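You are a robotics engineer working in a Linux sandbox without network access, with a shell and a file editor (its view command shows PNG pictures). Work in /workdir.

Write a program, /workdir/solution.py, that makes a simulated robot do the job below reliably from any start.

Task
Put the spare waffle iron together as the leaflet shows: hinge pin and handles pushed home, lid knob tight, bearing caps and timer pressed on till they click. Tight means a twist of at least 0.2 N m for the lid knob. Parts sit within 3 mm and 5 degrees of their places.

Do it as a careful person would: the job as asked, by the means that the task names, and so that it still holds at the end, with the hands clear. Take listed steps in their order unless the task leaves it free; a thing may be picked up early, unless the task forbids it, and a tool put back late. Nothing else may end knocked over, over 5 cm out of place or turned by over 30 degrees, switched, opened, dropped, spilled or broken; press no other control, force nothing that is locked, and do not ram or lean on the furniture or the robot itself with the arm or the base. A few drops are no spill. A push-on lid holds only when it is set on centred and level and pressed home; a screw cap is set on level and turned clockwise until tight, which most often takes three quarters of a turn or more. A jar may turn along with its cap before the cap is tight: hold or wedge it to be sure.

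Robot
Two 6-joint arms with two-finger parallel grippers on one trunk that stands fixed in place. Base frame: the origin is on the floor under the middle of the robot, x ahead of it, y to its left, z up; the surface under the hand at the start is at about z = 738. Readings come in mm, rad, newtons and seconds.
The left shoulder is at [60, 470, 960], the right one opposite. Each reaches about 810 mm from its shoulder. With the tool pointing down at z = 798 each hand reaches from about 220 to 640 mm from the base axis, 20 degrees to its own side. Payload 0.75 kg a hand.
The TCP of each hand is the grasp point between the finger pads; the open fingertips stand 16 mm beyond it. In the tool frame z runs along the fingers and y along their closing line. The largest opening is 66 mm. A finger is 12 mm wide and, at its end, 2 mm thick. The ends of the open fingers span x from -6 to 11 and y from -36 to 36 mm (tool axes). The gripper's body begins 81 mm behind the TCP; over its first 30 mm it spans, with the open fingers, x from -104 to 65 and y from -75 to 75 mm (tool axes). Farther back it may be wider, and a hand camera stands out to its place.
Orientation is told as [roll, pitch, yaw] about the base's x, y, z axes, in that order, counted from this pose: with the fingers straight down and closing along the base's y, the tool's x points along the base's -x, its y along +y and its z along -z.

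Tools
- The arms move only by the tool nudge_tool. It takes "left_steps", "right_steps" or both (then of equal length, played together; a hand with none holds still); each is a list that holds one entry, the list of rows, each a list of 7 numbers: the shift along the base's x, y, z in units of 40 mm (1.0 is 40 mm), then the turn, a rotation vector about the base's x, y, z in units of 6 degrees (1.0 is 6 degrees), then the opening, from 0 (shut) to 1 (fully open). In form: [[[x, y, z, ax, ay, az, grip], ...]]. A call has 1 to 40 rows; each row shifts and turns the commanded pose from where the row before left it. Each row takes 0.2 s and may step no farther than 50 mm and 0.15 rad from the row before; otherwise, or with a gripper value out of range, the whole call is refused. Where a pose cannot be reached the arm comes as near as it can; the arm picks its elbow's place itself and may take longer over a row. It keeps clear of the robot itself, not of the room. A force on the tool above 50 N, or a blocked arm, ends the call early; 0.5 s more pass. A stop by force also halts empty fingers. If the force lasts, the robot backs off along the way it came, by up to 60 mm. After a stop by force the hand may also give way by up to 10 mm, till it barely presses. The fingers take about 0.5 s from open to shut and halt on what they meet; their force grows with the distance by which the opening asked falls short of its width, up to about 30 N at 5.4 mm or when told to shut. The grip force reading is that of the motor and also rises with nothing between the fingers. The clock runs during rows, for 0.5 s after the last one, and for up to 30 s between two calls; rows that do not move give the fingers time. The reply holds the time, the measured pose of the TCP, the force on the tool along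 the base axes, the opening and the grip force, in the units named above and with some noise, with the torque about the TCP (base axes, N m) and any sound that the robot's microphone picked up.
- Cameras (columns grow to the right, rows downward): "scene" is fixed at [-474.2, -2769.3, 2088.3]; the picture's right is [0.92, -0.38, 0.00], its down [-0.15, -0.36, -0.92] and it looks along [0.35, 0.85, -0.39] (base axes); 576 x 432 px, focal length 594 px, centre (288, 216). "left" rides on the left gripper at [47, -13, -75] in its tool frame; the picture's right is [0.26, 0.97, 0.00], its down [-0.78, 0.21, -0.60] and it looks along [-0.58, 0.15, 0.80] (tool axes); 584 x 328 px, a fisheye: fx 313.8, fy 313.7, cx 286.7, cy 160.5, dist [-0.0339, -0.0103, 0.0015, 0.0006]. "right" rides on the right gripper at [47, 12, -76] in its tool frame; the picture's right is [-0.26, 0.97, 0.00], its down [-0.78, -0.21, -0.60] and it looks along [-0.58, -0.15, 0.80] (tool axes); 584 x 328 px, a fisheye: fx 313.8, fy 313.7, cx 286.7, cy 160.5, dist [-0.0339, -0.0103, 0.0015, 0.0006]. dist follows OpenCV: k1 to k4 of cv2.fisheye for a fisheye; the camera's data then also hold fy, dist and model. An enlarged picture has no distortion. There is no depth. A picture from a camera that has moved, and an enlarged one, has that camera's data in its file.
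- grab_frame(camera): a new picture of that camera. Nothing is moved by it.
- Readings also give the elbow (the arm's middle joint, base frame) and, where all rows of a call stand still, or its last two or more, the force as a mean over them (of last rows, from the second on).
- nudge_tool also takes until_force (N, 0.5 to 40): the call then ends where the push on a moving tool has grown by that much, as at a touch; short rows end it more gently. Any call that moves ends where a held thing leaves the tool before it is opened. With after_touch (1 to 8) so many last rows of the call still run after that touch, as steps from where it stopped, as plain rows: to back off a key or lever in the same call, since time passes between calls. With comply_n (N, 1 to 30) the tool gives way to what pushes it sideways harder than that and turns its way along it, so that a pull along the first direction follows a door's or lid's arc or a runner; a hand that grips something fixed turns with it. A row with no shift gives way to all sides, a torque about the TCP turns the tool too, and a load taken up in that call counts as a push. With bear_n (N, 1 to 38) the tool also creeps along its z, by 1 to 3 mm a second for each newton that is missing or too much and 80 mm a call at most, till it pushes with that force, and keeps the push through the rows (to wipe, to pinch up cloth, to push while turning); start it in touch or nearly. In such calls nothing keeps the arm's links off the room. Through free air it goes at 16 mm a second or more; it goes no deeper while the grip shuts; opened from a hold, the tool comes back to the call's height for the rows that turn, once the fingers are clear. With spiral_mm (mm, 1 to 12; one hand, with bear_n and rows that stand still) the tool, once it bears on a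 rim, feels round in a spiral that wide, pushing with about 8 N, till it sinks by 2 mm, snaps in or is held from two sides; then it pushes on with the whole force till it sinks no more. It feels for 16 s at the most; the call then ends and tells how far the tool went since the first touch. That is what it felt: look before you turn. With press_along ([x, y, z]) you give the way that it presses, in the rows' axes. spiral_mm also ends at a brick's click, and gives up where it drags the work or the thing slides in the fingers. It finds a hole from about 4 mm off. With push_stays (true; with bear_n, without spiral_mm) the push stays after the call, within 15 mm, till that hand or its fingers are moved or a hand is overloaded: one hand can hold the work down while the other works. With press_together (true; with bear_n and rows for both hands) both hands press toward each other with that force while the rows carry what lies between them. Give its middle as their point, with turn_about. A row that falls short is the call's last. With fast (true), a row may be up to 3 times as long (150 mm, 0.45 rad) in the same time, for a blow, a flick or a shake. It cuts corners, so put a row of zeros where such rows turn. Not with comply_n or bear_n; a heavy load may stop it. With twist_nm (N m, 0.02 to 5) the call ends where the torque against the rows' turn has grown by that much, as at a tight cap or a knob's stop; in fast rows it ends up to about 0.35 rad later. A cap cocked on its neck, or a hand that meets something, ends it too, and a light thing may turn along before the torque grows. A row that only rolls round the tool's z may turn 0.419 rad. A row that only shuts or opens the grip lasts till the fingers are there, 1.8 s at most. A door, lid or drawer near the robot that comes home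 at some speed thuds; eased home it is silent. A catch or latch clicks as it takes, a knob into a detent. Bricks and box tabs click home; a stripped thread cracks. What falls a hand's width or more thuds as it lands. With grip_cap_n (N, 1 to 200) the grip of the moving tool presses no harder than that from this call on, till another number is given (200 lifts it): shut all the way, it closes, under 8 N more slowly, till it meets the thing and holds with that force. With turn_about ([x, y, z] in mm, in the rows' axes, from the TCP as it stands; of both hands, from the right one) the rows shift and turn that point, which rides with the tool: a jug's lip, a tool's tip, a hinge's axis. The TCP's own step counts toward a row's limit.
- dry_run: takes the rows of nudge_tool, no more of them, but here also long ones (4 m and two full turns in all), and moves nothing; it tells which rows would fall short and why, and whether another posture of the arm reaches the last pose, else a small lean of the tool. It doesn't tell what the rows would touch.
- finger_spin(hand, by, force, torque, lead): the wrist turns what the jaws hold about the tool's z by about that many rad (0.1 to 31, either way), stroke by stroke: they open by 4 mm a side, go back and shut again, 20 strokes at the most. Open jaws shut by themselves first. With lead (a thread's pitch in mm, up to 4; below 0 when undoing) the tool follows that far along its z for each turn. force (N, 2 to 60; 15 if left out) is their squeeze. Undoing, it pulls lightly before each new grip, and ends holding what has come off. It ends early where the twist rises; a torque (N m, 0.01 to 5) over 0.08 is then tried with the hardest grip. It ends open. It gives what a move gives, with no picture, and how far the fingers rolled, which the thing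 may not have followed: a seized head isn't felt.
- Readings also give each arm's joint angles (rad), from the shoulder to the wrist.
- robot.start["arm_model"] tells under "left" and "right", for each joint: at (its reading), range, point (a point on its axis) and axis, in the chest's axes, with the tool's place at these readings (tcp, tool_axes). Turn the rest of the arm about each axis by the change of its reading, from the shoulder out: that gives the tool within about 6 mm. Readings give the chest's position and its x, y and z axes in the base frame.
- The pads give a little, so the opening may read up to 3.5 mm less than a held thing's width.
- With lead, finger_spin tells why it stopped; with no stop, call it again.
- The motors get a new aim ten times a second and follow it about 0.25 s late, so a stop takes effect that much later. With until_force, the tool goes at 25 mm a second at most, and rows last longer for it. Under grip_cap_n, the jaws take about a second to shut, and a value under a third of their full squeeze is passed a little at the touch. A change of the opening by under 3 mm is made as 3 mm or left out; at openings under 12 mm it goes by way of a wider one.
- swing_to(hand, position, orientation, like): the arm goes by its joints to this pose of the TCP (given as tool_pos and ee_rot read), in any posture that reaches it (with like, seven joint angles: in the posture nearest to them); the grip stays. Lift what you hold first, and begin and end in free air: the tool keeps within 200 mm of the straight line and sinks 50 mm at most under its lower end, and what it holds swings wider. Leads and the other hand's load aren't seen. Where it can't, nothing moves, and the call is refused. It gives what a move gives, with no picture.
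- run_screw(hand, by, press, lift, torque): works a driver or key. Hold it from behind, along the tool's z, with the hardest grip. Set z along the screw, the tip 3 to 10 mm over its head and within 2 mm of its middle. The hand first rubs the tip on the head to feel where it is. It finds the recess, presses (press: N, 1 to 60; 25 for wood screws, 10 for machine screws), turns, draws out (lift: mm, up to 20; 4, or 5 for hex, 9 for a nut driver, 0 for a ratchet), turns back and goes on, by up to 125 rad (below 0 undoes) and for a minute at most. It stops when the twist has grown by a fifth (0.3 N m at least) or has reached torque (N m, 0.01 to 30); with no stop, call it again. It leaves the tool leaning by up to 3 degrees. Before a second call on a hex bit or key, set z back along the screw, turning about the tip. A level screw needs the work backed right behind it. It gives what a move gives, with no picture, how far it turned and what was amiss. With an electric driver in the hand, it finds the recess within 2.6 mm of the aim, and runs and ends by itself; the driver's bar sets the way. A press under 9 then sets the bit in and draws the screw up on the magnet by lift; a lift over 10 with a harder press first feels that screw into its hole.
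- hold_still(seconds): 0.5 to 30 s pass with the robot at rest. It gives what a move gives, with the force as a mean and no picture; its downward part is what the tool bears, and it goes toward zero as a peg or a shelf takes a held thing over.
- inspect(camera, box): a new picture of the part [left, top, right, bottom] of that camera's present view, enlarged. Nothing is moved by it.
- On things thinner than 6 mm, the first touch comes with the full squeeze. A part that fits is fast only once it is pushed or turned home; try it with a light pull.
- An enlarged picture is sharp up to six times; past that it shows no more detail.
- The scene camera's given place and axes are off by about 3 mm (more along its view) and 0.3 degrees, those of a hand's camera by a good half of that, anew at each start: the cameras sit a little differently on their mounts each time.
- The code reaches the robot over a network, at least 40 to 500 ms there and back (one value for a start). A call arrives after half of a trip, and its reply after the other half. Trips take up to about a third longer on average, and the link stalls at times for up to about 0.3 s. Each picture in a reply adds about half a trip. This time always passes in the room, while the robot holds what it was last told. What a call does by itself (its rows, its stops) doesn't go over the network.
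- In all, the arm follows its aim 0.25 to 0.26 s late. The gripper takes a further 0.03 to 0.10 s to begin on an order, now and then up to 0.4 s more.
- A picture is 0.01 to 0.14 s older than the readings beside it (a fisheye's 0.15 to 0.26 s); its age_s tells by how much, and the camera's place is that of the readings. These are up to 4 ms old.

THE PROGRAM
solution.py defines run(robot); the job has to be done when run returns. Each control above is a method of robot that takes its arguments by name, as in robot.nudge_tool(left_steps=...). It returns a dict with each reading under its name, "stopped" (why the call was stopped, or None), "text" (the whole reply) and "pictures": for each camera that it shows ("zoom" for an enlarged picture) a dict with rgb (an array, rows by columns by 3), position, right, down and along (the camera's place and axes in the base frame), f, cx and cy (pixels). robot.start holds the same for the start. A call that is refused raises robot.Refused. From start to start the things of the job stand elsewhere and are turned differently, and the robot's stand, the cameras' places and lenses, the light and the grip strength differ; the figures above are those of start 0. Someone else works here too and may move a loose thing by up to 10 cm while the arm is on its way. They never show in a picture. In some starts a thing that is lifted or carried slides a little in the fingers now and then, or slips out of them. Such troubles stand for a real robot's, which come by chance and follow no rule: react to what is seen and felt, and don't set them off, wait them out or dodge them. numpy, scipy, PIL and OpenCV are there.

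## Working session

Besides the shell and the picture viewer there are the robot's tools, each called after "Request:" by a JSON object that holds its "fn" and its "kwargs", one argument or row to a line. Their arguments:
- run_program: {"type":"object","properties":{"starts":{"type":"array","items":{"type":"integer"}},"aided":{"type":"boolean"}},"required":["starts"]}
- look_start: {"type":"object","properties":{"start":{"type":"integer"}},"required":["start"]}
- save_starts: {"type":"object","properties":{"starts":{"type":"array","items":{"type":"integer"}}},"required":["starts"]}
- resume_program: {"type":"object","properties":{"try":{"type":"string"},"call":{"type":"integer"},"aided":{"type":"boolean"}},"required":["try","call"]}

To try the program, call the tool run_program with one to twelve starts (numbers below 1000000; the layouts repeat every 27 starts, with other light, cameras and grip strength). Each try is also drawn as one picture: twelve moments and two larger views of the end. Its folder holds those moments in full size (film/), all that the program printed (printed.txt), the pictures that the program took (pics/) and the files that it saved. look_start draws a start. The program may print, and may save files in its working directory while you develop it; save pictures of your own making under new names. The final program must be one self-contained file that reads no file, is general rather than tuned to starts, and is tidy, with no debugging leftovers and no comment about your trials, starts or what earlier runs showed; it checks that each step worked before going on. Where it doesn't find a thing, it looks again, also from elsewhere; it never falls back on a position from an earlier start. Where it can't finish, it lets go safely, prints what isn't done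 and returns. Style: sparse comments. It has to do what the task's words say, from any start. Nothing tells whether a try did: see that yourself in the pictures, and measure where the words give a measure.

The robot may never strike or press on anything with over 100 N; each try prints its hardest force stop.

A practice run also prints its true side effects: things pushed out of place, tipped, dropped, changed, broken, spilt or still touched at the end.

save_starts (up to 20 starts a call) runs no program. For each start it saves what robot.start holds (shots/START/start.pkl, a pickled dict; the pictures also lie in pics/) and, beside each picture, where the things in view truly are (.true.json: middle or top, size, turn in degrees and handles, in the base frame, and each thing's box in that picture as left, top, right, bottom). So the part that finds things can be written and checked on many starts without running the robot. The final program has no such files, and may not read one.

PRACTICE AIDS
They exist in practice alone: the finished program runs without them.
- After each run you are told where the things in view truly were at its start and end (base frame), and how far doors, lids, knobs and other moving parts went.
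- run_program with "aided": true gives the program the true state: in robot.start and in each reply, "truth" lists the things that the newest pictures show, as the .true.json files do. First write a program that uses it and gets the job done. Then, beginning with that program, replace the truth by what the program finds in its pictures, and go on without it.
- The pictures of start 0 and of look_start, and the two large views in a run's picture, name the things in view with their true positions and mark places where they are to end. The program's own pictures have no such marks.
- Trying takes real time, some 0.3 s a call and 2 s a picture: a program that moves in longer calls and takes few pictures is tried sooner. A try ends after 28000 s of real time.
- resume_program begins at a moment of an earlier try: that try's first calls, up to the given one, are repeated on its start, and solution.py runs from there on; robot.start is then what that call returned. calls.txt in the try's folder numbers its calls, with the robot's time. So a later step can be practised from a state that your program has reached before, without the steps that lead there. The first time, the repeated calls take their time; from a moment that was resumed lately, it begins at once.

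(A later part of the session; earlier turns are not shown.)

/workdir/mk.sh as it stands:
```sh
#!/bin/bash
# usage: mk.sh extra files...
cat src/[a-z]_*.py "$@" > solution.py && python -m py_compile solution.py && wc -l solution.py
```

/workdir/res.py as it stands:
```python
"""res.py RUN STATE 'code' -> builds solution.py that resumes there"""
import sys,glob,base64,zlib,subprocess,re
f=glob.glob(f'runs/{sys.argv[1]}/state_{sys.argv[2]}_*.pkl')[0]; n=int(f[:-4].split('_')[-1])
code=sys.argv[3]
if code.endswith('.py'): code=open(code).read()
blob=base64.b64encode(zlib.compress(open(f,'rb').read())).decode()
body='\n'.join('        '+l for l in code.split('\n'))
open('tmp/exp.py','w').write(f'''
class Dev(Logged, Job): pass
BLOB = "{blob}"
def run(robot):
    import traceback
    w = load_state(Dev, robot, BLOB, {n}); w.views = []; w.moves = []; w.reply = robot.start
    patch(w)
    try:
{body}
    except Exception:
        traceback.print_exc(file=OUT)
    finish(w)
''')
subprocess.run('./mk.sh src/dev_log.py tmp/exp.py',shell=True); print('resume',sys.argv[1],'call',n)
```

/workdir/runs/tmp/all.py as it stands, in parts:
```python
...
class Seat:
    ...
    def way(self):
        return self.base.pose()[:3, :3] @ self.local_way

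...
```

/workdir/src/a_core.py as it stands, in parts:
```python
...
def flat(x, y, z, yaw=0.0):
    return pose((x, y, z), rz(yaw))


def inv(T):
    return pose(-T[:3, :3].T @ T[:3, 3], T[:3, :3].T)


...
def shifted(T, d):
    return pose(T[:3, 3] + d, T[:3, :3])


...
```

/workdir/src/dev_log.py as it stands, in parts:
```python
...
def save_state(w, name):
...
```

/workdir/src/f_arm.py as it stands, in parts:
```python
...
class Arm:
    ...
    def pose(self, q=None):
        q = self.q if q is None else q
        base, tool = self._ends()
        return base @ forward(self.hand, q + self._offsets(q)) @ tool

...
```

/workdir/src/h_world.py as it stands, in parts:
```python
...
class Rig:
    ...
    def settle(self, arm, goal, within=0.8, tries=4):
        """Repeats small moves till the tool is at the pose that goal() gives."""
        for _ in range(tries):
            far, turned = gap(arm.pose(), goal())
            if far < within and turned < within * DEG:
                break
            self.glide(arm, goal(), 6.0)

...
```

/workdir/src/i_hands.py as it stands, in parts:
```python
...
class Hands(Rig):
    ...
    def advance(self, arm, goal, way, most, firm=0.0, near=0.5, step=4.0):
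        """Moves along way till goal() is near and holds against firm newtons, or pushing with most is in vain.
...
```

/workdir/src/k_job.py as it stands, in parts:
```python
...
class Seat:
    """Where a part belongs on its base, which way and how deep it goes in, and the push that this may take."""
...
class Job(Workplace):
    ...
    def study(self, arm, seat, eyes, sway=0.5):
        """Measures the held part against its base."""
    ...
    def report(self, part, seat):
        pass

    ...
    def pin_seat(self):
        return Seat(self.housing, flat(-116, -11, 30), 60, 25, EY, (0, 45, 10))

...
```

```bash
cd /workdir; cat src/a_core.py src/b_shape.py src/c_edge.py
```

```text
import cv2
import numpy as np
from scipy.spatial import ConvexHull, cKDTree
from scipy.spatial.transform import Rotation

DEG = np.pi / 180
EX, EY, EZ = np.eye(3)
SIDE = {"left": 1.0, "right": -1.0}
DOWN = np.diag([-1.0, 1.0, -1.0])
UPPER, UPPER_LEAN, FORE, HAND = 305.94, 0.1974, 300.0, 199.8
Q_LOW = np.array([-3.054, -1.815, 0.035, -3.054, -1.832, -3.054])
Q_HIGH = np.array([3.054, 1.221, 3.106, 3.054, 2.199, 3.054])


def vec(*a):
    return np.array(a, float)


def unit(v):
    v = np.asarray(v, float)
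    return v / max(np.linalg.norm(v), 1e-12)


def wrap(a, period=2 * np.pi):
    return (a + period / 2) % period - period / 2


def rot(v):
    return cv2.Rodrigues(np.asarray(v, float).reshape(3, 1))[0]


def rotvec(R):
    return Rotation.from_matrix(R).as_rotvec()


def rx(a):
    c, s = np.cos(a), np.sin(a)
    return np.array([[1, 0, 0], [0, c, -s], [0, s, c]])


def ry(a):
    c, s = np.cos(a), np.sin(a)
    return np.array([[c, 0, s], [0, 1, 0], [-s, 0, c]])


def rz(a):
    c, s = np.cos(a), np.sin(a)
    return np.array([[c, -s, 0], [s, c, 0], [0, 0, 1]])


def pose(p=(0, 0, 0), R=None):
    T = np.eye(4)
    T[:3, 3] = p
    if R is not None:
        T[:3, :3] = R
    return T


def flat(x, y, z, yaw=0.0):
    return pose((x, y, z), rz(yaw))


def inv(T):
    return pose(-T[:3, :3].T @ T[:3, 3], T[:3, :3].T)


def apply(T, P):
    return np.asarray(P, float) @ T[:3, :3].T + T[:3, 3]


def shifted(T, d):
    return pose(T[:3, 3] + d, T[:3, :3])


def yaw_of(T):
    return np.arctan2(T[1, 0] - T[0, 1], T[0, 0] + T[1, 1])


def gap(A, B):
    return np.linalg.norm(A[:3, 3] - B[:3, 3]), np.linalg.norm(rotvec(A[:3, :3] @ B[:3, :3].T))


def blend(A, B, t):
    turn = rotvec(B[:3, :3] @ A[:3, :3].T)
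    return pose(A[:3, 3] + t * (B[:3, 3] - A[:3, 3]), rot(t * turn) @ A[:3, :3])


def skew(w):
    return np.array([[0, -w[2], w[1]], [w[2], 0, -w[0]], [-w[1], w[0], 0]])


def screw(x):
    """The pose that a twist (shift, turn) leads to."""
    K = skew(x[3:])
    return pose((np.eye(3) + K / 2 + K @ K / 6) @ x[:3], rot(x[3:]))


def unscrew(T):
    w = rotvec(T[:3, :3])
    K = skew(w)
    return np.r_[np.linalg.solve(np.eye(3) + K / 2 + K @ K / 6, T[:3, 3]), w]


def adjoint(T):
    R = T[:3, :3]
    return np.block([[R, skew(T[:3, 3]) @ R], [np.zeros((3, 3)), R]])


def spread(x, y, z, roll, pitch, yaw):
    """A covariance from deviations in mm and degrees."""
    return np.diag(vec(x, y, z, roll * DEG, pitch * DEG, yaw * DEG) ** 2)


def shoulder(hand):
    return vec(60, 470 * SIDE[hand], 960)


def arm_points(hand, q):
    """Elbow, wrist and tool pose for six joint angles."""
    s = SIDE[hand]
    base = rz(-s * q[0])
    elbow = shoulder(hand) + base @ ry(q[1] + UPPER_LEAN)[:, 2] * UPPER
    R = base @ ry(q[1] + q[2])
    wrist = elbow + R[:, 2] * FORE
    R = R @ rz(-s * q[3]) @ ry(q[4]) @ rz(-s * q[5])
    return elbow, wrist, pose(wrist + R[:, 2] * HAND, R)


def forward(hand, q):
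    return arm_points(hand, q)[2]


def arm_axes(hand, q):
    """Each joint's axis and a point on it, and the tool pose."""
    s = SIDE[hand]
    elbow, wrist, T = arm_points(hand, q)
    across = rz(-s * q[0])[:, 1]
    fore = (wrist - elbow) / FORE
    axes = np.array([-s * EZ, across, across, -s * fore, rot(-s * q[3] * fore) @ across, -s * T[:3, 2]])
    return axes, np.array([shoulder(hand), shoulder(hand), elbow, wrist, wrist, wrist]), T


def torques(hand, q, force, at=(0, 0, 0)):
    """Joint torques (N m) from a force on a point of the tool."""
    axes, points, T = arm_axes(hand, q)
    return np.cross(axes, apply(T, at) - points) @ force / 1000


def weight_torques(hand, q):
    axes, points, T = arm_axes(hand, q)
    centres = np.array([(points[1] + points[2]) / 2, (points[2] + points[3]) / 2, apply(T, (0, 0, -120))])
    lever = np.cross(axes[:, None], centres[None] - points[:, None])[..., 2]
    return -(lever * (np.arange(6)[:, None] <= [1, 2, 5])) @ vec(8, 8, 9) / 1000


def joints_for(hand, T, margin=0.0):
    """Joint angles with the elbow up and the wrist bent down, or None."""
    s = SIDE[hand]
    w = T[:3, 3] - HAND * T[:3, 2] - shoulder(hand)
    d = np.linalg.norm(w)
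    if not 120 < d < UPPER + FORE - 0.5:
        return None
    yaw = np.arctan2(w[1], w[0])
    aim = np.arctan2(np.hypot(w[0], w[1]), w[2])
    upper = aim - np.arccos((UPPER ** 2 + d * d - FORE ** 2) / (2 * UPPER * d))
    fore = aim + np.arccos((FORE ** 2 + d * d - UPPER ** 2) / (2 * FORE * d))
    M = (rz(yaw) @ ry(fore)).T @ T[:3, :3]
    q = vec(-s * yaw, upper - UPPER_LEAN, fore - upper + UPPER_LEAN, -s * np.arctan2(M[1, 2], M[0, 2]),
            np.arccos(np.clip(M[2, 2], -1, 1)), -s * np.arctan2(M[2, 1], -M[2, 0]))
    if np.any(q < Q_LOW + margin) or np.any(q > Q_HIGH - margin):
        return None
    return q


class Camera:
    def __init__(self, pic):
        self.rgb = pic.get("rgb")
        R = np.array([pic["right"], pic["down"], pic["along"]], float).T
        u, _, v = np.linalg.svd(R)
        self.T = pose(pic["position"], u @ v)
        self.f = vec(pic["f"], pic.get("fy", pic["f"]))
        self.c = vec(pic["cx"], pic["cy"])
        self.dist = np.array(pic["dist"], float) if pic.get("model") == "fisheye" else None

    def _bend(self, th):
        t = th * th
        k = self.dist
        return th * (1 + t * (k[0] + t * (k[1] + t * (k[2] + t * k[3]))))

    def pixels(self, P):
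        """Pixels of points given in the camera's own axes."""
        if self.dist is None:
            return P[..., :2] / np.maximum(P[..., 2:], 1e-3) * self.f + self.c
        r = np.maximum(np.hypot(P[..., 0], P[..., 1]), 1e-9)
        scale = self._bend(np.minimum(np.arctan2(r, P[..., 2]), 1.5)) / r
        return P[..., :2] * scale[..., None] * self.f + self.c

    def project(self, P):
        return self.pixels(apply(inv(self.T), P))

    def rays(self, uv):
        m = (np.asarray(uv, float) - self.c) / self.f
        if self.dist is not None:
            r = np.maximum(np.linalg.norm(m, axis=-1), 1e-9)
            th = r.copy()
            for _ in range(6):
                th = th + (r - self._bend(th))
            m = m * (np.tan(np.minimum(th, 1.5)) / r)[..., None]
        d = np.concatenate([m, np.ones(m.shape[:-1] + (1,))], -1) @ self.T[:3, :3].T
        return d / np.linalg.norm(d, axis=-1, keepdims=True)

    def on_level(self, uv, z):
        d = self.rays(uv)
        return self.T[:3, 3] + d * ((z - self.T[2, 3]) / d[..., 2])[..., None]


# ---------------------------------------------------------------- shapes

CREASE, SOFT, INNER = 0, 1, 2
AXES = {"z": np.eye(3), "x": np.array([EY, EZ, EX]).T, "y": np.array([EZ, EX, EY]).T}


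class Convex:
    """Half spaces n.p <= d, cut by a cylinder (centre, axis, radius) if one is given."""

    def __init__(self, n, d, tube=None):
        self.n, self.d, self.tube = np.array(n, float), np.array(d, float), tube

    def span(self, P, V, grow):
        den = V @ self.n.T
        den[np.abs(den) < 1e-9] = 1e-9
        t = (self.d + grow - P @ self.n.T) / den
        near = np.where(den < 0, t, -1e9).max(1)
        far = np.where(den > 0, t, 1e9).min(1)
        if self.tube:
            centre, axis, radius = self.tube
            p = P - centre
            p = p - np.outer(p @ axis, axis)
            v = V - np.outer(V @ axis, axis)
            a, b = (v * v).sum(1) + 1e-12, (p * v).sum(1)
            disc = b * b - a * ((p * p).sum(1) - (radius + grow) ** 2)
            root = np.sqrt(np.maximum(disc, 0))
            near = np.where(disc > 0, np.maximum(near, (-b - root) / a), 1e9)
            far = np.minimum(far, (-b + root) / a)
        return near, far


def cuboid(x, y, z):
    return Convex(np.vstack([-np.eye(3), np.eye(3)]), [-x[0], -y[0], -z[0], x[1], y[1], z[1]])


def drum(radius, ends, centre=(0, 0), axis="z"):
    M = AXES[axis]
    return Convex([-M[:, 2], M[:, 2]], [-ends[0], ends[1]], (M @ vec(*centre, 0), M[:, 2], radius))


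def hull(points):
    planes = np.unique(ConvexHull(points).equations.round(4), axis=0)
    return Convex(planes[:, :3], -planes[:, 3])


def pm(a, middle=0.0):
    return middle - a, middle + a


class Shape:
    """Sampled edges of a part, and the solids that hide them."""

    def __init__(self, step):
        self.step, self.rows, self.solids = step, [], []

    def add(self, P, D, A, B, kind, r, weight):
        n = len(P)
        self.rows.append(np.hstack([np.broadcast_to(np.asarray(v, float), (n, 3)) for v in (P, D, A, B)]
                                   + [np.tile([kind, r, weight], (n, 1))]))

    def count(self, length):
        return max(2, int(length / self.step))

    def line(self, p, q, a, b, kind=CREASE, r=0.0, weight=1.0):
        p, q, a, b = vec(*p), vec(*q), unit(a), unit(b)
        n = self.count(np.linalg.norm(q - p))
        P = p + np.outer((np.arange(n) + 1) / (n + 1), q - p) - r * (a + b) / (1 + a @ b)
        self.add(P, unit(q - p), a, b, kind, r, weight)

    def ring(self, radius, level, a, b, kind=CREASE, r=0.0, centre=(0, 0), axis="z", keep=None, weight=1.0):
        """A circular edge; a and b are the (radial, axial) normals of its two faces."""
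        a, b, M = unit(a), unit(b), AXES[axis]
        n = max(20, self.count(2 * np.pi * radius))
        t = np.arange(n) * 2 * np.pi / n
        out = np.stack([np.cos(t), np.sin(t), 0 * t], 1)
        inset = r * (a + b) / (1 + a @ b)
        P = (out * (radius - inset[0]) + vec(*centre, level - inset[1])) @ M.T
        D, A, B = np.cross(EZ, out) @ M.T, (out * a[0] + EZ * a[1]) @ M.T, (out * b[0] + EZ * b[1]) @ M.T
        k = np.ones(n, bool) if keep is None else keep(out @ M.T)
        self.add(P[k], D[k], A[k], B[k], kind, r, weight)

    def rod(self, radius, ends, centre=(0, 0), axis="z", solid=True):
        M = AXES[axis]
        n = self.count(ends[1] - ends[0])
        P = np.array([M @ vec(*centre, h) for h in np.linspace(*ends, n + 2)[1:-1]])
        sides = [M[:, 0], M[:, 1], -M[:, 0], -M[:, 1]]
        for i in range(4):
            self.add(P, M[:, 2], sides[i], sides[i - 1], SOFT, radius, 1.0)
        if solid:
            self.solid(drum(radius, ends, centre, axis))

    def prism(self, outline, ends, axis="z", r=0.0, caps=(CREASE, CREASE), sides=True, skip=(), weight=1.0):
        """Edges of an extruded outline; anticlockwise for a body, clockwise for a hole."""
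        M, outline = AXES[axis], np.array(outline, float)
        along = np.roll(outline, -1, 0) - outline
        normals = [M @ unit((d[1], -d[0], 0)) for d in along]
        for i, p in enumerate(outline):
            if i not in skip:
                for level, sign, kind in zip(ends, (-1, 1), caps):
                    if kind is not None:
                        face = M[:, 2] * (-sign if kind == INNER else sign)
                        self.line(M @ vec(*p, level), M @ vec(*(p + along[i]), level), normals[i], face, kind,
                                  r if kind != INNER else 0, weight)
            if sides and i not in skip and (i - 1) % len(outline) not in skip:
                convex = along[i - 1][0] * along[i][1] - along[i - 1][1] * along[i][0] > 0
                self.line(M @ vec(*p, ends[0]), M @ vec(*p, ends[1]), normals[i - 1], normals[i],
                          CREASE if convex else INNER, r if convex else 0, weight)

    def box(self, x, y, z, solid=True, **how):
        self.prism(rectangle(x, y), z, **how)
        if solid:
            self.solid(cuboid(x, y, z), r=how.get("r", 0.0))

    def patch(self, x, y, z, weight=1.0):
        corners = rectangle(x, y)
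        for i in range(4):
            self.line((*corners[i - 1], z), (*corners[i], z), EZ, EZ, INNER, weight=weight)

    def solid(self, body, hole=None, r=0.0):
        self.solids.append((body, hole, 0.25 + 0.45 * r))

    def done(self):
        E = np.vstack(self.rows)
        self.P, self.D, self.A, self.B = E[:, 0:3], E[:, 3:6], E[:, 6:9], E[:, 9:12]
        self.kind, self.r, self.weight = E[:, 12:].T
        self.middle = (self.P.min(0) + self.P.max(0)) / 2
        self.size = np.linalg.norm(self.P - self.middle, axis=1).max()
        return self

    def skin(self, step):
        """Points all over the surface."""
        found = [self.P]
        for M in AXES.values():
            low, high = (self.P @ M).min(0) - 3, (self.P @ M).max(0) + 3
            u, v = np.meshgrid(np.arange(low[0], high[0], step), np.arange(low[1], high[1], step))
            P = np.stack([u.ravel(), v.ravel(), np.zeros(u.size)], 1) @ M.T
            V = np.tile(M[:, 2], (len(P), 1))
            for body, hole, _ in self.solids:
                near, far = body.span(P, V, 0)
                first, last = (far, far) if hole is None else hole.span(P, V, 0)
                first, last = np.where(first < last, [first, last], far)
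                for a, b in ((near, np.minimum(first, far)), (np.maximum(last, near), far)):
                    found += [(P + t[:, None] * V)[a < b - 0.01] for t in (a, b)]
        return thinned(np.vstack(found), step)

    def facing(self, eye):
        """Places of the edge samples as seen from eye, which of them face it, and which are outline."""
        v = eye - self.P
        v /= np.linalg.norm(v, axis=1, keepdims=True)
        a, b = (self.A * v).sum(1), (self.B * v).sum(1)
        outline = (a > 0) != (b > 0)
        n = np.where(outline[:, None], self.A * np.abs(b)[:, None] + self.B * np.abs(a)[:, None], self.A + self.B)
        X = self.P + n * (self.r / np.maximum(np.linalg.norm(n, axis=1), 1e-9))[:, None]
        seen = np.where(self.kind == CREASE, (a > 0) | (b > 0),
                        np.where(self.kind == SOFT, outline, (a > 0.05) & (b > 0.05)))
        return X, seen, outline

    def hides(self, X, eye, grow=None):
        V = eye - X
        length = np.linalg.norm(V, axis=1)
        V = V / length[:, None]
        hidden = np.zeros(len(X), bool)
        for body, hole, slack in self.solids:
            g = -slack if grow is None else grow
            near, far = body.span(X, V, g)
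            near, far = np.maximum(near, 0), np.minimum(far, length)
            hit = near < far
            if hole is not None and hit.any():
                first, last = hole.span(X, V, -g)
                hit &= (near < first) | (far > last)
            hidden |= hit
        return hidden


def thinned(P, step):
    return P[np.unique(np.round(P / step), axis=0, return_index=True)[1]]


def rectangle(x, y):
    return [(x[0], y[0]), (x[1], y[0]), (x[1], y[1]), (x[0], y[1])]


# ---------------------------------------------------------------- edges in pictures

BINS = 8


class View:
    """A picture made ready for the search for edges."""

    def __init__(self, pic):
        self.cam = Camera(pic)
        self.rgb = self.cam.rgb
        self.size = vec(*self.rgb.shape[1::-1])
        self.img = cv2.GaussianBlur(((self.rgb.astype(np.float32) + 6) / 256) ** 0.8 * 256, (0, 0), 0.8)
        self.free = np.ones(self.rgb.shape[:2], bool)
        grey = self.img.mean(2)
        grain = np.abs(cv2.Laplacian(grey, -1))[self.rgb.max(2) < 250]
        self.floor = max(0.5, 0.9 * float(np.median(grain))) if grain.size else 0.5
        self.maps = {}

    def inside(self, uv):
        ok = ((uv > 2) & (uv < self.size - 3)).all(-1)
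        at = np.where(ok[..., None], uv + 0.5, 0).astype(int)
        return ok & self.free[at[..., 1], at[..., 0]]

    def edge_maps(self, spread):
        """For each direction, how near a sharp edge of that direction lies, less the clutter there."""
        if not self.maps:
            soft = cv2.GaussianBlur(self.img, (0, 0), 0.7)
            gx, gy = cv2.Sobel(soft, -1, 1, 0) / 8, cv2.Sobel(soft, -1, 0, 1) / 8
            xx, yy, xy = (gx * gx).sum(2), (gy * gy).sum(2), (gx * gy).sum(2)
            angle = 0.5 * np.arctan2(2 * xy, xx - yy)
            g = np.sqrt(xx + yy)
            v, u = np.indices(g.shape, np.float32)
            du, dv = np.cos(angle), np.sin(angle)
            beside = {k: cv2.remap(g, u + k * du, v + k * dv, cv2.INTER_LINEAR) for k in (-4, -1, 1, 4)}
            sharp = g - 0.5 * (beside[-4] + beside[4])
            ridge = (g >= beside[-1]) & (g > beside[1]) & (sharp > self.floor) & (sharp > 0.3 * g) & self.free
            self.ridges = [ridge & (np.abs(wrap(angle - k * np.pi / BINS, np.pi)) < 0.3) for k in range(BINS)]
        if spread not in self.maps:
            near = []
            for ridge in self.ridges:
                ridge = ridge.astype(np.float32)
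                lines = (ridge > 0) & (cv2.boxFilter(ridge, -1, (7, 7), normalize=False) > 3.5)
                d = cv2.distanceTransform((~lines).astype(np.uint8), cv2.DIST_L2, 3)
                near.append(np.exp(-0.5 * (np.minimum(d, 99) / spread) ** 2))
            near = np.array(near)
            self.maps[spread] = (near - 0.6 * np.roll(near, BINS // 2, 0)) * self.free
        return self.maps[spread]

    def profiles(self, uv, normal, reach):
        """Offsets and strengths of the sharp edges across each sample."""
        k = np.arange(-reach - 5, reach + 6, dtype=np.float32)
        along = np.stack([normal[:, 1], -normal[:, 0]], 1)
        line = uv[:, None] + k[None, :, None] * normal[:, None]
        cut = 0
        for d in (-2.2, -0.75, 0.75, 2.2):
            m = (line + d * along[:, None]).astype(np.float32)
            cut = cut + cv2.remap(self.img, m[..., 0], m[..., 1], cv2.INTER_LINEAR,
                                  borderMode=cv2.BORDER_REPLICATE) / 4
        g = np.linalg.norm(cut[:, 2:] - cut[:, :-2], axis=2) / 2
        low, mid, high = g[:, 3:-5], g[:, 4:-4], g[:, 5:-3]
        sharp = mid - 0.5 * (np.minimum(g[:, :-8], g[:, 1:-7]) + np.minimum(g[:, 8:], g[:, 7:-1]))
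        peak = (mid >= high) & (mid > low) & (sharp > self.floor) & (sharp > 0.3 * mid) & self.inside(line[:, 5:-5])
        offset = k[5:-5] + 0.5 * (low - high) / np.minimum(low - 2 * mid + high, -1e-6)
        return offset, np.where(peak, np.minimum(sharp / (6 * self.floor), 1.0), 0.0)


class Trace:
    """The edge samples of one shape that a view shows; C is the shape's pose in the camera."""

    def __init__(self, view, shape, C, others=(), most=400):
        self.view = view
        eye = inv(C)[:3, 3]
        X, seen, outline = shape.facing(eye)
        P = apply(C, X)
        seen &= (P[:, 2] > 15) & view.inside(view.cam.pixels(P))
        index = np.flatnonzero(seen)
        index = index[~shape.hides(X[index], eye)]
        for other, O in others:
            back = inv(O)
            index = index[~other.hides(apply(back, P[index]), back[:3, 3], 0.3)]
        if len(index) > most:
            index = index[np.linspace(0, len(index) - 1, most).astype(int)]
        uv = view.cam.pixels(P[index])
        t = view.cam.pixels(apply(C, X[index] + 0.1 * shape.D[index])) - uv
        length = np.linalg.norm(t, axis=1) + 1e-9
        self.index, self.X, self.uv, self.outline = index, X[index], uv, outline[index]
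        self.normal = np.stack([-t[:, 1], t[:, 0]], 1) / length[:, None]
        self.weight = shape.weight[index] * np.minimum(length * 10 * shape.step / 4, 1.0)
        self.bin = np.round(np.arctan2(self.normal[:, 1], self.normal[:, 0]) / np.pi * BINS).astype(int) % BINS

    def search(self, reach):
        self.offset, self.strength = self.view.profiles(self.uv, self.normal, reach)

    def moved(self, C):
        return ((self.view.cam.pixels(apply(C, self.X)) - self.uv) * self.normal).sum(1)

    def slopes(self, C):
        """Change of each sample's offset with a shift and a turn of the shape in its own axes."""
        P = apply(C, self.X)
        uv = self.view.cam.pixels(P)
        g = np.stack([((self.view.cam.pixels(P + 0.01 * e) - uv) * self.normal).sum(1) for e in np.eye(3)], 1)
        g = 100 * g @ C[:3, :3]
        return np.hstack([g, np.cross(self.X, g)])

    def pull(self, C, blur):
        """Distance of each sample to the edge that it most likely belongs to, and the trust in that."""
        d = self.offset - self.moved(C)[:, None]
        w = self.strength * np.exp(-0.5 * (d / blur) ** 2)
        total = w.sum(1)
        return (w * d).sum(1) / (total + 1e-9), total / (total + 0.12)
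```

```bash
cd /workdir; cat src/e_belief.py src/g_find.py; cat tune.py
```

```text
# ---------------------------------------------------------------- what is known, and how well

class Belief:
    """A Kalman filter over the arms' errors, the cameras' mounts and the places of all things."""

    def __init__(self):
        self.P = np.zeros((0, 0))
        self.nodes = []
        self.dice = np.random.RandomState(1)

    def add(self, node, cov):
        node.at = slice(len(self.P), len(self.P) + len(cov))
        self.P = np.pad(self.P, (0, len(cov)))
        self.P[node.at, node.at] = cov
        self.nodes.append(node)

    def fade(self, at, kept, cov):
        self.P[at, :] *= kept
        self.P[:, at] *= kept
        self.P[at, at] += cov

    def relative(self, eye, body):
        """The body's pose in the camera, its slopes against the state, and its covariance."""
        C = inv(eye.pose()) @ body.pose()
        G = body.slopes() - adjoint(inv(C)) @ eye.slopes()
        return C, G, G @ self.P @ G.T + spread(0.1, 0.1, 0.1, 0.05, 0.05, 0.05)

    def take(self, eye, body, fit):
        C, G, S = self.relative(eye, body)
        PG = self.P @ G.T
        gain = PG @ np.linalg.inv(S)
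        dx = gain @ unscrew(inv(C) @ fit.taken)
        goal = C @ screw(G @ dx)
        for _ in range(2):
            for node in self.nodes:
                node.shift(dx[node.at])
            dx = gain @ unscrew(inv(body.pose()) @ eye.pose() @ goal)
        self.P = self.P - PG @ np.linalg.solve(np.eye(6) + fit.H @ S, fit.H) @ PG.T
        self.P = (self.P + self.P.T) / 2


class Body:
    def __init__(self, belief, parent, local, cov, shape=None):
        self.belief, self.parent, self.local, self.shape = belief, parent, local, shape
        belief.add(self, cov)

    def pose(self):
        return self.local if self.parent is None else self.parent.pose() @ self.local

    def slopes(self):
        if self.parent is None:
            G = np.zeros((6, len(self.belief.P)))
        else:
            G = adjoint(inv(self.local)) @ self.parent.slopes()
        G[:, self.at] += np.eye(6)
        return G

    def shift(self, dx):
        self.local = self.local @ screw(dx)

    def put(self, parent, local, cov):
        self.parent, self.local = parent, local
        self.belief.fade(self.at, 0.0, cov)

    def loosen(self, cov):
        self.belief.fade(self.at, 1.0, cov)


class Fit:
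    """The pose C of a shape in a view, from its edges and a prior (C0, S)."""

    def __init__(self, view, shape, C0, S, others=(), start=None):
        self.view, self.shape, self.C0, self.S, self.others = view, shape, C0, S, others
        self.C = C0 if start is None else start
        self.H = np.zeros((6, 6))
        self.match = self.shown = self.strain = 0.0

    def trace(self, most=400):
        return Trace(self.view, self.shape, self.C, self.others, most)

    def guesses(self, dice, count=3):
        """The likeliest poses, by trying many from the prior on the edge maps."""
        t = self.trace(140)
        if len(t.uv) < 12:
            return []
        root = np.linalg.cholesky(self.S)
        P, cam = apply(self.C, t.X), self.view.cam
        flow = np.array([cam.pixels(apply(self.C @ screw(0.01 * e), t.X)) - cam.pixels(P) for e in root.T]) * 100
        reach = np.sqrt(np.mean(((flow * t.normal).sum(2) ** 2).sum(0)))
        if reach < 1.5:
            return [self.C]
        t.weight /= t.weight.sum()

        def scores(z, blur):
            uv = t.uv.astype(np.float32) + np.tensordot(z.astype(np.float32), flow.astype(np.float32), 1) + 0.5
            u, v = (np.clip(uv[..., k], 0, self.view.size[k] - 1).astype(int) for k in (0, 1))
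            return self.view.edge_maps(blur)[t.bin, v, u] @ t.weight - 0.004 * (z * z).sum(1)

        blur = 2 if reach < 5 else 4 if reach < 18 else 7
        z = dice.randn(int(np.clip(60 * reach ** 1.7, 600, 16000)), 6) * 1.3
        z[0] = 0
        score, found = scores(z, blur), []
        across = (flow * t.normal).sum(2)
        metric = (across * t.weight) @ across.T
        jog = np.linalg.cholesky(np.linalg.inv(np.eye(6) + metric / blur ** 2))
        for _ in range(count):
            best = z[score.argmax()]
            score[(((z - best) @ metric) * (z - best)).sum(1) < (1.2 * blur) ** 2] = -9
            for size, fine in ((1.0, blur), (0.6, min(blur, 4)), (0.4, 2), (0.2, 2)):
                near = best + np.vstack([np.zeros(6), dice.randn(300, 6) @ jog.T * size])
                best = near[scores(near, fine).argmax()]
            found.append(self.C @ screw(root @ best))
        return found

    def refine(self):
        stiff = np.linalg.inv(self.S)
        for reach, blurs in ((8, (2.5, 2.0, 1.6, 1.3)), (4, (1.2, 1.0, 1.0))):
            t = self.trace()
            if len(t.uv) < 12:
                self.match = self.shown = 0.0
                return self
            t.search(reach)
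            scale = self.view.cam.f[0] / np.linalg.norm(apply(self.C, t.X), axis=1)
            for blur in blurs:
                d, trust = t.pull(self.C, blur)
                w = trust * t.weight
                w *= min(0.3, 24 / (w.sum() + 1e-9)) / (0.45 ** 2 + (0.22 * scale) ** 2)
                J = t.slopes(self.C)
                self.H = (J.T * w) @ J
                off = unscrew(inv(self.C0) @ self.C)
                self.C = self.C @ screw(np.linalg.solve(self.H + stiff, (J.T * w) @ d - stiff @ off))
        weight = t.weight * np.where(t.outline, 1.0, 0.5)
        self.shown = t.weight.sum()
        self.match = t.pull(self.C, np.maximum(1.0, 0.25 * scale)[:, None])[1] @ weight / weight.sum()
        self.soften(t.X, np.median(scale), stiff)
        return self

    def soften(self, X, scale, stiff):
        """Allows for the errors that all edges of one view share, and for more if the fit is strained."""
        middle = X.mean(0)
        sight = middle - inv(self.C)[:3, 3]
        radius = max(np.sqrt(((X - middle) ** 2).sum(1).mean()), 5.0)
        error = np.hypot(0.15, 0.25 / scale)
        N = np.diag(np.r_[np.full(3, error), np.full(3, error / radius + 0.03 * DEG)] ** 2)
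        N[:3, :3] += np.outer(sight, sight) * (1.3 * error / radius) ** 2
        N = adjoint(pose(middle)) @ N @ adjoint(pose(middle)).T
        H = self.H + 0.01 * stiff
        seen = np.linalg.solve(H, (H + stiff) @ unscrew(inv(self.C0) @ self.C))
        N = N + np.linalg.inv(H)
        self.strain = seen @ np.linalg.solve(N + self.S, seen)
        self.H = np.linalg.inv(N * max(1.0, self.strain / 7))
        self.taken = self.C0 @ screw(np.linalg.solve(self.H + stiff, self.H @ seen))

    def worth(self):
        return self.match - 0.004 * self.strain

    def best(self, dice, count=3):
        fits = [Fit(self.view, self.shape, self.C0, self.S, self.others, C).refine()
                for C in self.guesses(dice, count)]
        return max(fits, key=Fit.worth, default=self)


# ---------------------------------------------------------------- finding parts on the table

RED, BLUE, DARK, GREEN, PLAIN = range(5)
UPRIGHT = np.eye(4)


def colours(view):
    """How much each pixel is red, blue, dark, green, or none of these."""
    if not hasattr(view, "colours"):
        rgb = cv2.GaussianBlur(view.rgb.astype(np.float32), (0, 0), 1.0)
        light = rgb.mean(2)
        r, g, b = np.moveaxis(rgb + 8, 2, 0)
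        bright = np.percentile(light[view.free], 85) if view.free.any() else 200
        red, blue, green = (np.clip(v, 0, 1) for v in (
            ((r - g) / r - 0.25) / 0.12, ((b - r) / b - 0.25) / 0.15, ((g - r) / g - 0.12) / 0.1 * (g > b)))
        vivid = np.maximum(red, blue)
        dark = np.clip((0.68 - light / bright) / 0.15, 0, 1) * (1 - vivid)
        view.colours = np.array([red, blue, dark, green, (1 - vivid) * (1 - dark)], np.float32)
    return view.colours


def paint(kind, P):
    """The colour of points on a part, or -1 where it tells nothing."""
    x, y, z = P.T
    if kind is FRAME:
        return np.where((abs(x - 140) < 20) & (abs(y + 72) < 18), RED, DARK)
    if kind is LID:
        return np.where(z > 44, DARK, -1)
    if kind is PIN:
        return np.where(y < -17, RED, np.where(y > -5, PLAIN, -1))
    if kind is TIMER:
        top = np.where((abs(x) < 16) & (abs(y - 6.5) < 6), GREEN, np.where(np.hypot(x, y + 9.4) < 3.5, RED, -1))
        return np.where(z > 18, np.where((abs(x) > 8) & (y < -4), PLAIN, top), PLAIN)
    return np.full(len(P), {BLOCK: BLUE, HANDLE: RED, CAP: DARK, KNOB: DARK, EARED: DARK, BOSSED: DARK}.get(kind, -1))


def some(rows, most):
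    return rows[np.random.RandomState(0).permutation(len(rows))[:most]]


def tint(view, kind, C):
    """How well the colours in a view agree with a part at C; None if they tell nothing."""
    P = some(kind.skin, 1500)
    uv = view.cam.pixels(apply(C, P))
    shown = view.inside(uv) & ~kind.shape.hides(P, inv(C)[:3, 3], -1.5)
    colour, (u, v) = paint(kind, P)[shown], uv[shown].round().astype(int).T
    agree = [min(1.0, colours(view)[c, v, u][colour == c].mean() * (3 if c == GREEN else 1))
             for c in np.unique(colour) if c >= 0 and (colour == c).sum() > 3]
    return np.mean(agree) if agree else None


class Stencil:
    """What a part that rests in a given way shows from above: rows of x, y, level, direction or colour, weight."""

    def __init__(self, kind, rest):
        s, above = kind.shape, apply(inv(rest), (0, 0, 5000))
        X, seen, outline = s.facing(above)
        P, D = apply(rest, X), s.D @ rest[:3, :3].T
        keep = seen & (np.abs(D[:, 2]) < 0.3) & ~s.hides(X, above)
        keep &= (np.maximum(s.A @ rest[2, :3], s.B @ rest[2, :3]) > 0.5) & (P[:, 2] > 3)
        level = lambda z: np.round(z / 6) * 6
        edges = np.c_[P[:, :2], level(P[:, 2]), np.arctan2(D[:, 1], D[:, 0]), 1.0 + outline]
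        self.edges = some(edges[keep], 110)
        self.edges[:, 4] /= self.edges[:, 4].sum()
        P, colour = apply(rest, kind.skin), paint(kind, kind.skin)
        keep = (colour >= 0) & ~s.hides(kind.skin, above, -0.8)
        groups = [some(np.c_[P[:, :2], level(P[:, 2]), colour][keep & (colour == c)], 16) for c in set(colour[keep])]
        self.spots = np.vstack([np.zeros((0, 5))] + [np.c_[g, np.full(len(g), 0.6 / len(g) / len(groups))]
                                                     for g in groups])
        self.reach = np.linalg.norm(self.edges[:, :2], axis=1).max()


class Sweep:
    """Slides a stencil over a view that is laid out on the table, within a rectangle of it."""

    def __init__(self, view, C, stencil, low, high, free):
        self.view, self.C, self.stencil, self.free = view, C, stencil, free
        self.cell = np.clip(stencil.reach / 28, 1.5, 4.0)
        self.pad = int(stencil.reach / self.cell) + 6
        self.count = np.maximum(((high - low) / self.cell).astype(int), 1)
        self.origin = low - self.pad * self.cell
        self.grid = np.moveaxis(np.indices(self.count + 2 * self.pad), 0, -1) * self.cell + self.origin
        scale = view.cam.f[0] / np.linalg.norm(apply(C, (*(low + high) / 2, 0)))
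        self.blur = 2 if scale * self.cell < 2.8 else 4 if scale * self.cell < 5.5 else 7
        self.levels, self.layers = {}, {}

    def layer(self, z, direction=None, colour=None):
        if z not in self.levels:
            P = apply(self.C, np.dstack([self.grid, np.full(self.grid.shape[:2], z)]))
            uv = self.view.cam.pixels(P)
            ok = self.view.inside(uv) & (P[..., 2] > 30)
            u, v = np.moveaxis(np.where(ok[..., None], uv + 0.5, 0).astype(int), -1, 0)
            self.levels[z] = u, v, (ok & self.free[v, u]).astype(np.float32), np.gradient(uv, axis=(0, 1))
        u, v, ok, (along_x, along_y) = self.levels[z]
        key = z, direction, colour
        if key not in self.layers:
            if colour is None:
                t = along_x * np.cos(direction * np.pi / 16) + along_y * np.sin(direction * np.pi / 16)
                k = np.round(np.arctan2(t[..., 0], -t[..., 1]) / np.pi * BINS).astype(int) % BINS
                self.layers[key] = self.view.edge_maps(self.blur)[k, v, u] * ok
            else:
                self.layers[key] = (colours(self.view)[colour, v, u] - 0.5) * ok
        return self.layers[key], ok

    def scores(self, yaw, first, count):
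        total, shown = np.zeros((2, *count), np.float32)
        R = rz(yaw)[:2, :2] / self.cell
        for rows in (self.stencil.edges, self.stencil.spots):
            places = np.round(rows[:, :2] @ R.T).astype(int) + self.pad + first
            for (i, j), (z, what, weight) in zip(places.tolist(), rows[:, 2:].tolist()):
                if rows is self.stencil.edges:
                    layer, ok = self.layer(z, direction=round((what + yaw) / np.pi * 16) % 16)
                    shown += weight * ok[i:i + count[0], j:j + count[1]]
                else:
                    layer, ok = self.layer(z, colour=int(what))
                total += weight * layer[i:i + count[0], j:j + count[1]]
        return total / np.maximum(shown, 0.75) - (shown < 0.45)

    def places(self, turns, most):
        """The likeliest places, each as its score and a few poses."""
        step = self.cell / self.stencil.reach
        yaws = np.arange(0, 2 * np.pi / turns, max(2 * step, 6 * DEG)) if turns else np.zeros(1)
        stack = np.array([self.scores(yaw, 0, self.count) for yaw in yaws])
        best, found = stack.max(0), []
        while len(found) < most and best.max() > 0.12:
            at = np.array(np.unravel_index(best.argmax(), best.shape))
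            by_yaw, poses = stack[(slice(None), *(slice(max(a - 2, 0), a + 3) for a in at))].max((1, 2)), []
            for _ in range(2 if turns else 1):
                coarse = yaws[by_yaw.argmax()]
                by_yaw[np.abs(wrap(yaws - coarse, 2 * np.pi / max(turns, 1))) < 0.5] = -9
                fine = coarse + (np.arange(-3, 4) * 1.5 * DEG if turns else np.zeros(1))
                near = np.array([self.scores(yaw, at - 3, (7, 7)) for yaw in fine])
                k, i, j = np.unravel_index(near.argmax(), near.shape)
                poses.append((near.max(), flat(*self.grid[tuple(at + self.pad - 3 + (i, j))], 0, fine[k])))
            top = max(score for score, _ in poses)
            found.append((top, [T for score, T in poses if score > 0.7 * top]))
            best[np.linalg.norm(np.moveaxis(np.indices(best.shape), 0, -1) - at, axis=2) * self.cell < 28] = -9
        return found
"""tune.py KIND.. : offsets of each model edge over all saved views"""
import copy,pickle,glob,sys,numpy as np,inspect,os
np.set_printoptions(suppress=True,precision=1,linewidth=200)
src=''.join(open(f).read() for f in sorted(glob.glob('/workdir/src/[a-g]_*.py')))
exec(src)
class A: pass
def views(pat='*'):
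    for f in sorted(glob.glob(f'/workdir/runs/{pat}/views.pkl')):
        for v in pickle.load(open(f,'rb')) or []:
            v['run']=f.split('/')[-2][:3]; yield v
def view_of(v):
    view=View(v['pic']); a=A(); a.eye=A(); a.eye.local=inv(read_pose(v['reply'],v['hand']))@view.cam.T; a.width=v['reply'][v['hand']+'_gripper_width']
    Arm.mask(a,view); view.free=cv2.erode(view.free.astype(np.uint8),np.ones((int(view.cam.f[0]/25),)*2))>0
    return view
if __name__=='__main__':
  kinds=[globals()[k] for k in sys.argv[1:]]; D={k:[] for k in kinds}
  for v in views():
    view=None; back=inv(v['eye'])
    for name,T in v['truth']:
        for k in kinds:
            if k.name!=name: continue
            C=back@shifted(T,(0,0,-1.5)); P=apply(C,k.shape.middle); scale=v['pic']['f']/np.linalg.norm(P)
            if scale<(2 if k.shape.size<60 else 1.0) or P[2]<20: continue
            view=view or view_of(v)
            others=[(o.shape,back@shifted(B,(0,0,-1.5))) for n,B in v['truth'] for o in globals().values() if isinstance(o,Kind) and o.name==n and B is not T and np.linalg.norm(B[:3,3]-T[:3,3])<300]
            oh='left' if v['hand']=='right' else 'right'
            others.append((hand_shape(v['reply'][oh+'_gripper_width']),inv(view.cam.T)@read_pose(v['reply'],oh)))
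            f=Fit(view,k.shape,C,spread(2,2,2,1,1,1),others)
            if f.trace().weight.sum()<50: continue
            f=f.best(np.random.RandomState(0))
            if f.match>0.5:
                t=f.trace(1500); t.search(9); cam=t.view.cam; t.view=A(); t.view.cam=copy.copy(cam); t.view.cam.rgb=None; D[k].append([t,f.C,f.C0,scale])
  for k in kinds:
    s=k.shape; ids=np.concatenate([np.full(len(r),i) for i,r in enumerate(s.rows)]); n=len(s.rows)
    U=s.A.copy(); V=np.cross(s.D,U); V*=np.where((V*s.B).sum(1)<-1e-6,-1,1)[:,None]
    off=np.zeros(2*n); X0=[d[0].X.copy() for d in D[k]]
    for blur in (2.5,2,1.6,1.3,1.2,1.1,1.1):
        H=np.eye(2*n)/0.8**2; g=-H@off; keep=[]; cnt=np.zeros(n); tr=np.zeros(n)
        for d,X in zip(D[k],X0):
            t,C,C0,scale=d; i=ids[t.index]; t.X=X+U[t.index]*off[2*i,None]+V[t.index]*off[2*i+1,None]
            r,trust=t.pull(C,blur); w=trust*t.weight*0.1/(0.45**2+(0.22*scale)**2); J=t.slopes(C)
            np.add.at(cnt,i,t.weight); np.add.at(tr,i,trust*t.weight)
            K=np.zeros((len(i),2*n)); K[np.arange(len(i)),2*i]=(J[:,:3]*U[t.index]).sum(1); K[np.arange(len(i)),2*i+1]=(J[:,:3]*V[t.index]).sum(1)
            St=np.linalg.inv(spread(1.5,1.5,1.5,0.7,0.7,0.7)); Hi=np.linalg.inv((J.T*w)@J+St); B=(J.T*w)@K; gp=(J.T*w)@r-St@unscrew(inv(C0)@C)
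            H+=(K.T*w)@K-B.T@Hi@B; g+=(K.T*w)@r-B.T@Hi@gp; keep.append((Hi,B,gp))
        dx=np.linalg.solve(H,g); off+=dx
        for d,(Hi,B,gp) in zip(D[k],keep): d[1]=d[1]@screw(Hi@(gp-B@dx))
    sd=np.sqrt(np.diag(np.linalg.inv(H)))
    print('=====',k.name,len(D[k]),'views; trust %.2f'%(tr.sum()/cnt.sum()))
    for i,r in enumerate(s.rows):
        if cnt[i]<25: continue
        j=np.flatnonzero(ids==i)[0]; o=U[j]*off[2*i]+V[j]*off[2*i+1]; ring=np.ptp(r[:,3:6],axis=0).max()>0.1
        corner=lambda a:a[:3]+a[13]*(a[6:9]+a[9:12])/(1+a[6:9]@a[9:12])
        if np.linalg.norm(o)>0.45 or tr[i]/cnt[i]<0.4: print('  ','ring' if ring else 'line','xyz'[abs(r[0,3:6]).argmax()],corner(r[0] if ring else r.mean(0)),'move',o,'sd',sd[2*i:2*i+2],'n%d trust %.2f'%(cnt[i],tr[i]/cnt[i]))
```

```bash
cd /workdir; cat > tmp/e.py <<'E'
seat = w.pin_seat(); arm = w.right; pin = arm.held
eyes=[w.right,w.left]
w.study(arm, seat, eyes)
ls = Seat(w.housing, flat(0,0,30),0,0)
w.report(w.lid, ls); w.report(pin, seat)
goal = lambda: seat.pose() @ inv(pin.local)
w.settle(arm, lambda: shifted(goal(), -(seat.depth+3)*seat.way()))
arm.touching = w.housing
for out in (55, 46, 30, 15, 6, 0):
    left = w.advance(arm, lambda: seat.pose(out) @ inv(pin.local), seat.way(), 5, step=3)
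    w.study(arm, seat, eyes, 1.0); w.report(pin, seat); w.report(w.lid, ls)
    save_state(w, 'p%d' % out)
    if left > 3: break
E
python res.py 025_start24 s11 tmp/e.py; (python tune.py CAP HANDLE BLOCK PIN KNOB TIMER EARED BOSSED > tmp/tune2.txt 2>&1 &)
```

```text
2359 solution.py
resume 025_start24 call 642
```

Request:
{"fn": "resume_program", "kwargs": {
  "try": "025_start24",
  "call": 642,
  "aided": true
}}

```text
start 24: the program ran to its end; ended at 1243 s after 49 calls; force stops 0; side effects: iron pin is still touched; picture: runs/026_start24/film.png
truly, at the start (base frame, mm): waffle iron frame middle [633.0, -211.0, 801.0], turned -84.0 degrees; drip pan middle [691.0, -685.0, 765.0], turned -79.0 degrees; bearing block middle [437.0, -111.0, 769.0], turned -101.0 degrees; bearing block middle [483.0, -187.0, 769.0], turned -83.0 degrees; iron housing middle [367.0, 201.0, 774.0], turned -83.0 degrees; eared waffle grid middle [614.0, 105.0, 762.0], turned -84.0 degrees; bossed waffle grid middle [598.0, 346.0, 778.0], turned -77.0 degrees; iron lid middle [440.0, -622.0, 772.0], turned -85.0 degrees; hinge pin middle [359.0, -319.0, 759.0], turned -109.0 degrees; iron handle middle [478.0, -350.0, 759.0], turned -101.0 degrees; iron handle middle [589.0, -448.0, 759.0], turned -9.0 degrees; bearing cap middle [454.0, -45.0, 767.0], turned -74.0 degrees; bearing cap middle [315.0, -118.0, 767.0], turned -178.0 degrees; lid knob middle [429.0, -172.0, 760.0], turned 180.0 degrees; clip-on timer middle [705.0, -468.0, 759.0], turned -68.0 degrees
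truly, at the end (base frame, mm): waffle iron frame middle [404.0, -123.0, 801.0], turned -84.0 degrees; drip pan middle [405.0, -123.0, 783.0], turned 96.0 degrees; bearing block middle [389.0, 26.0, 861.0], turned -84.0 degrees; iron housing middle [409.0, -165.0, 880.0], turned -84.0 degrees; eared waffle grid middle [404.0, -124.0, 872.0], turned -84.0 degrees; bossed waffle grid middle [403.0, -125.0, 907.0], turned 157.0 degrees; iron lid middle [408.0, -186.0, 908.0], turned -85.0 degrees; hinge pin middle [372.0, -11.0, 895.0], turned -84.0 degrees; iron handle middle [395.0, -717.0, 759.0], turned 97.0 degrees; iron handle middle [589.0, -448.0, 759.0], turned -9.0 degrees; bearing cap middle [389.0, 26.0, 871.0], turned -85.0 degrees; bearing cap middle [419.0, -273.0, 871.0], turned -83.0 degrees; lid knob middle [512.0, -764.0, 760.0], turned 97.0 degrees; clip-on timer middle [705.0, -468.0, 759.0], turned -68.0 degrees
```

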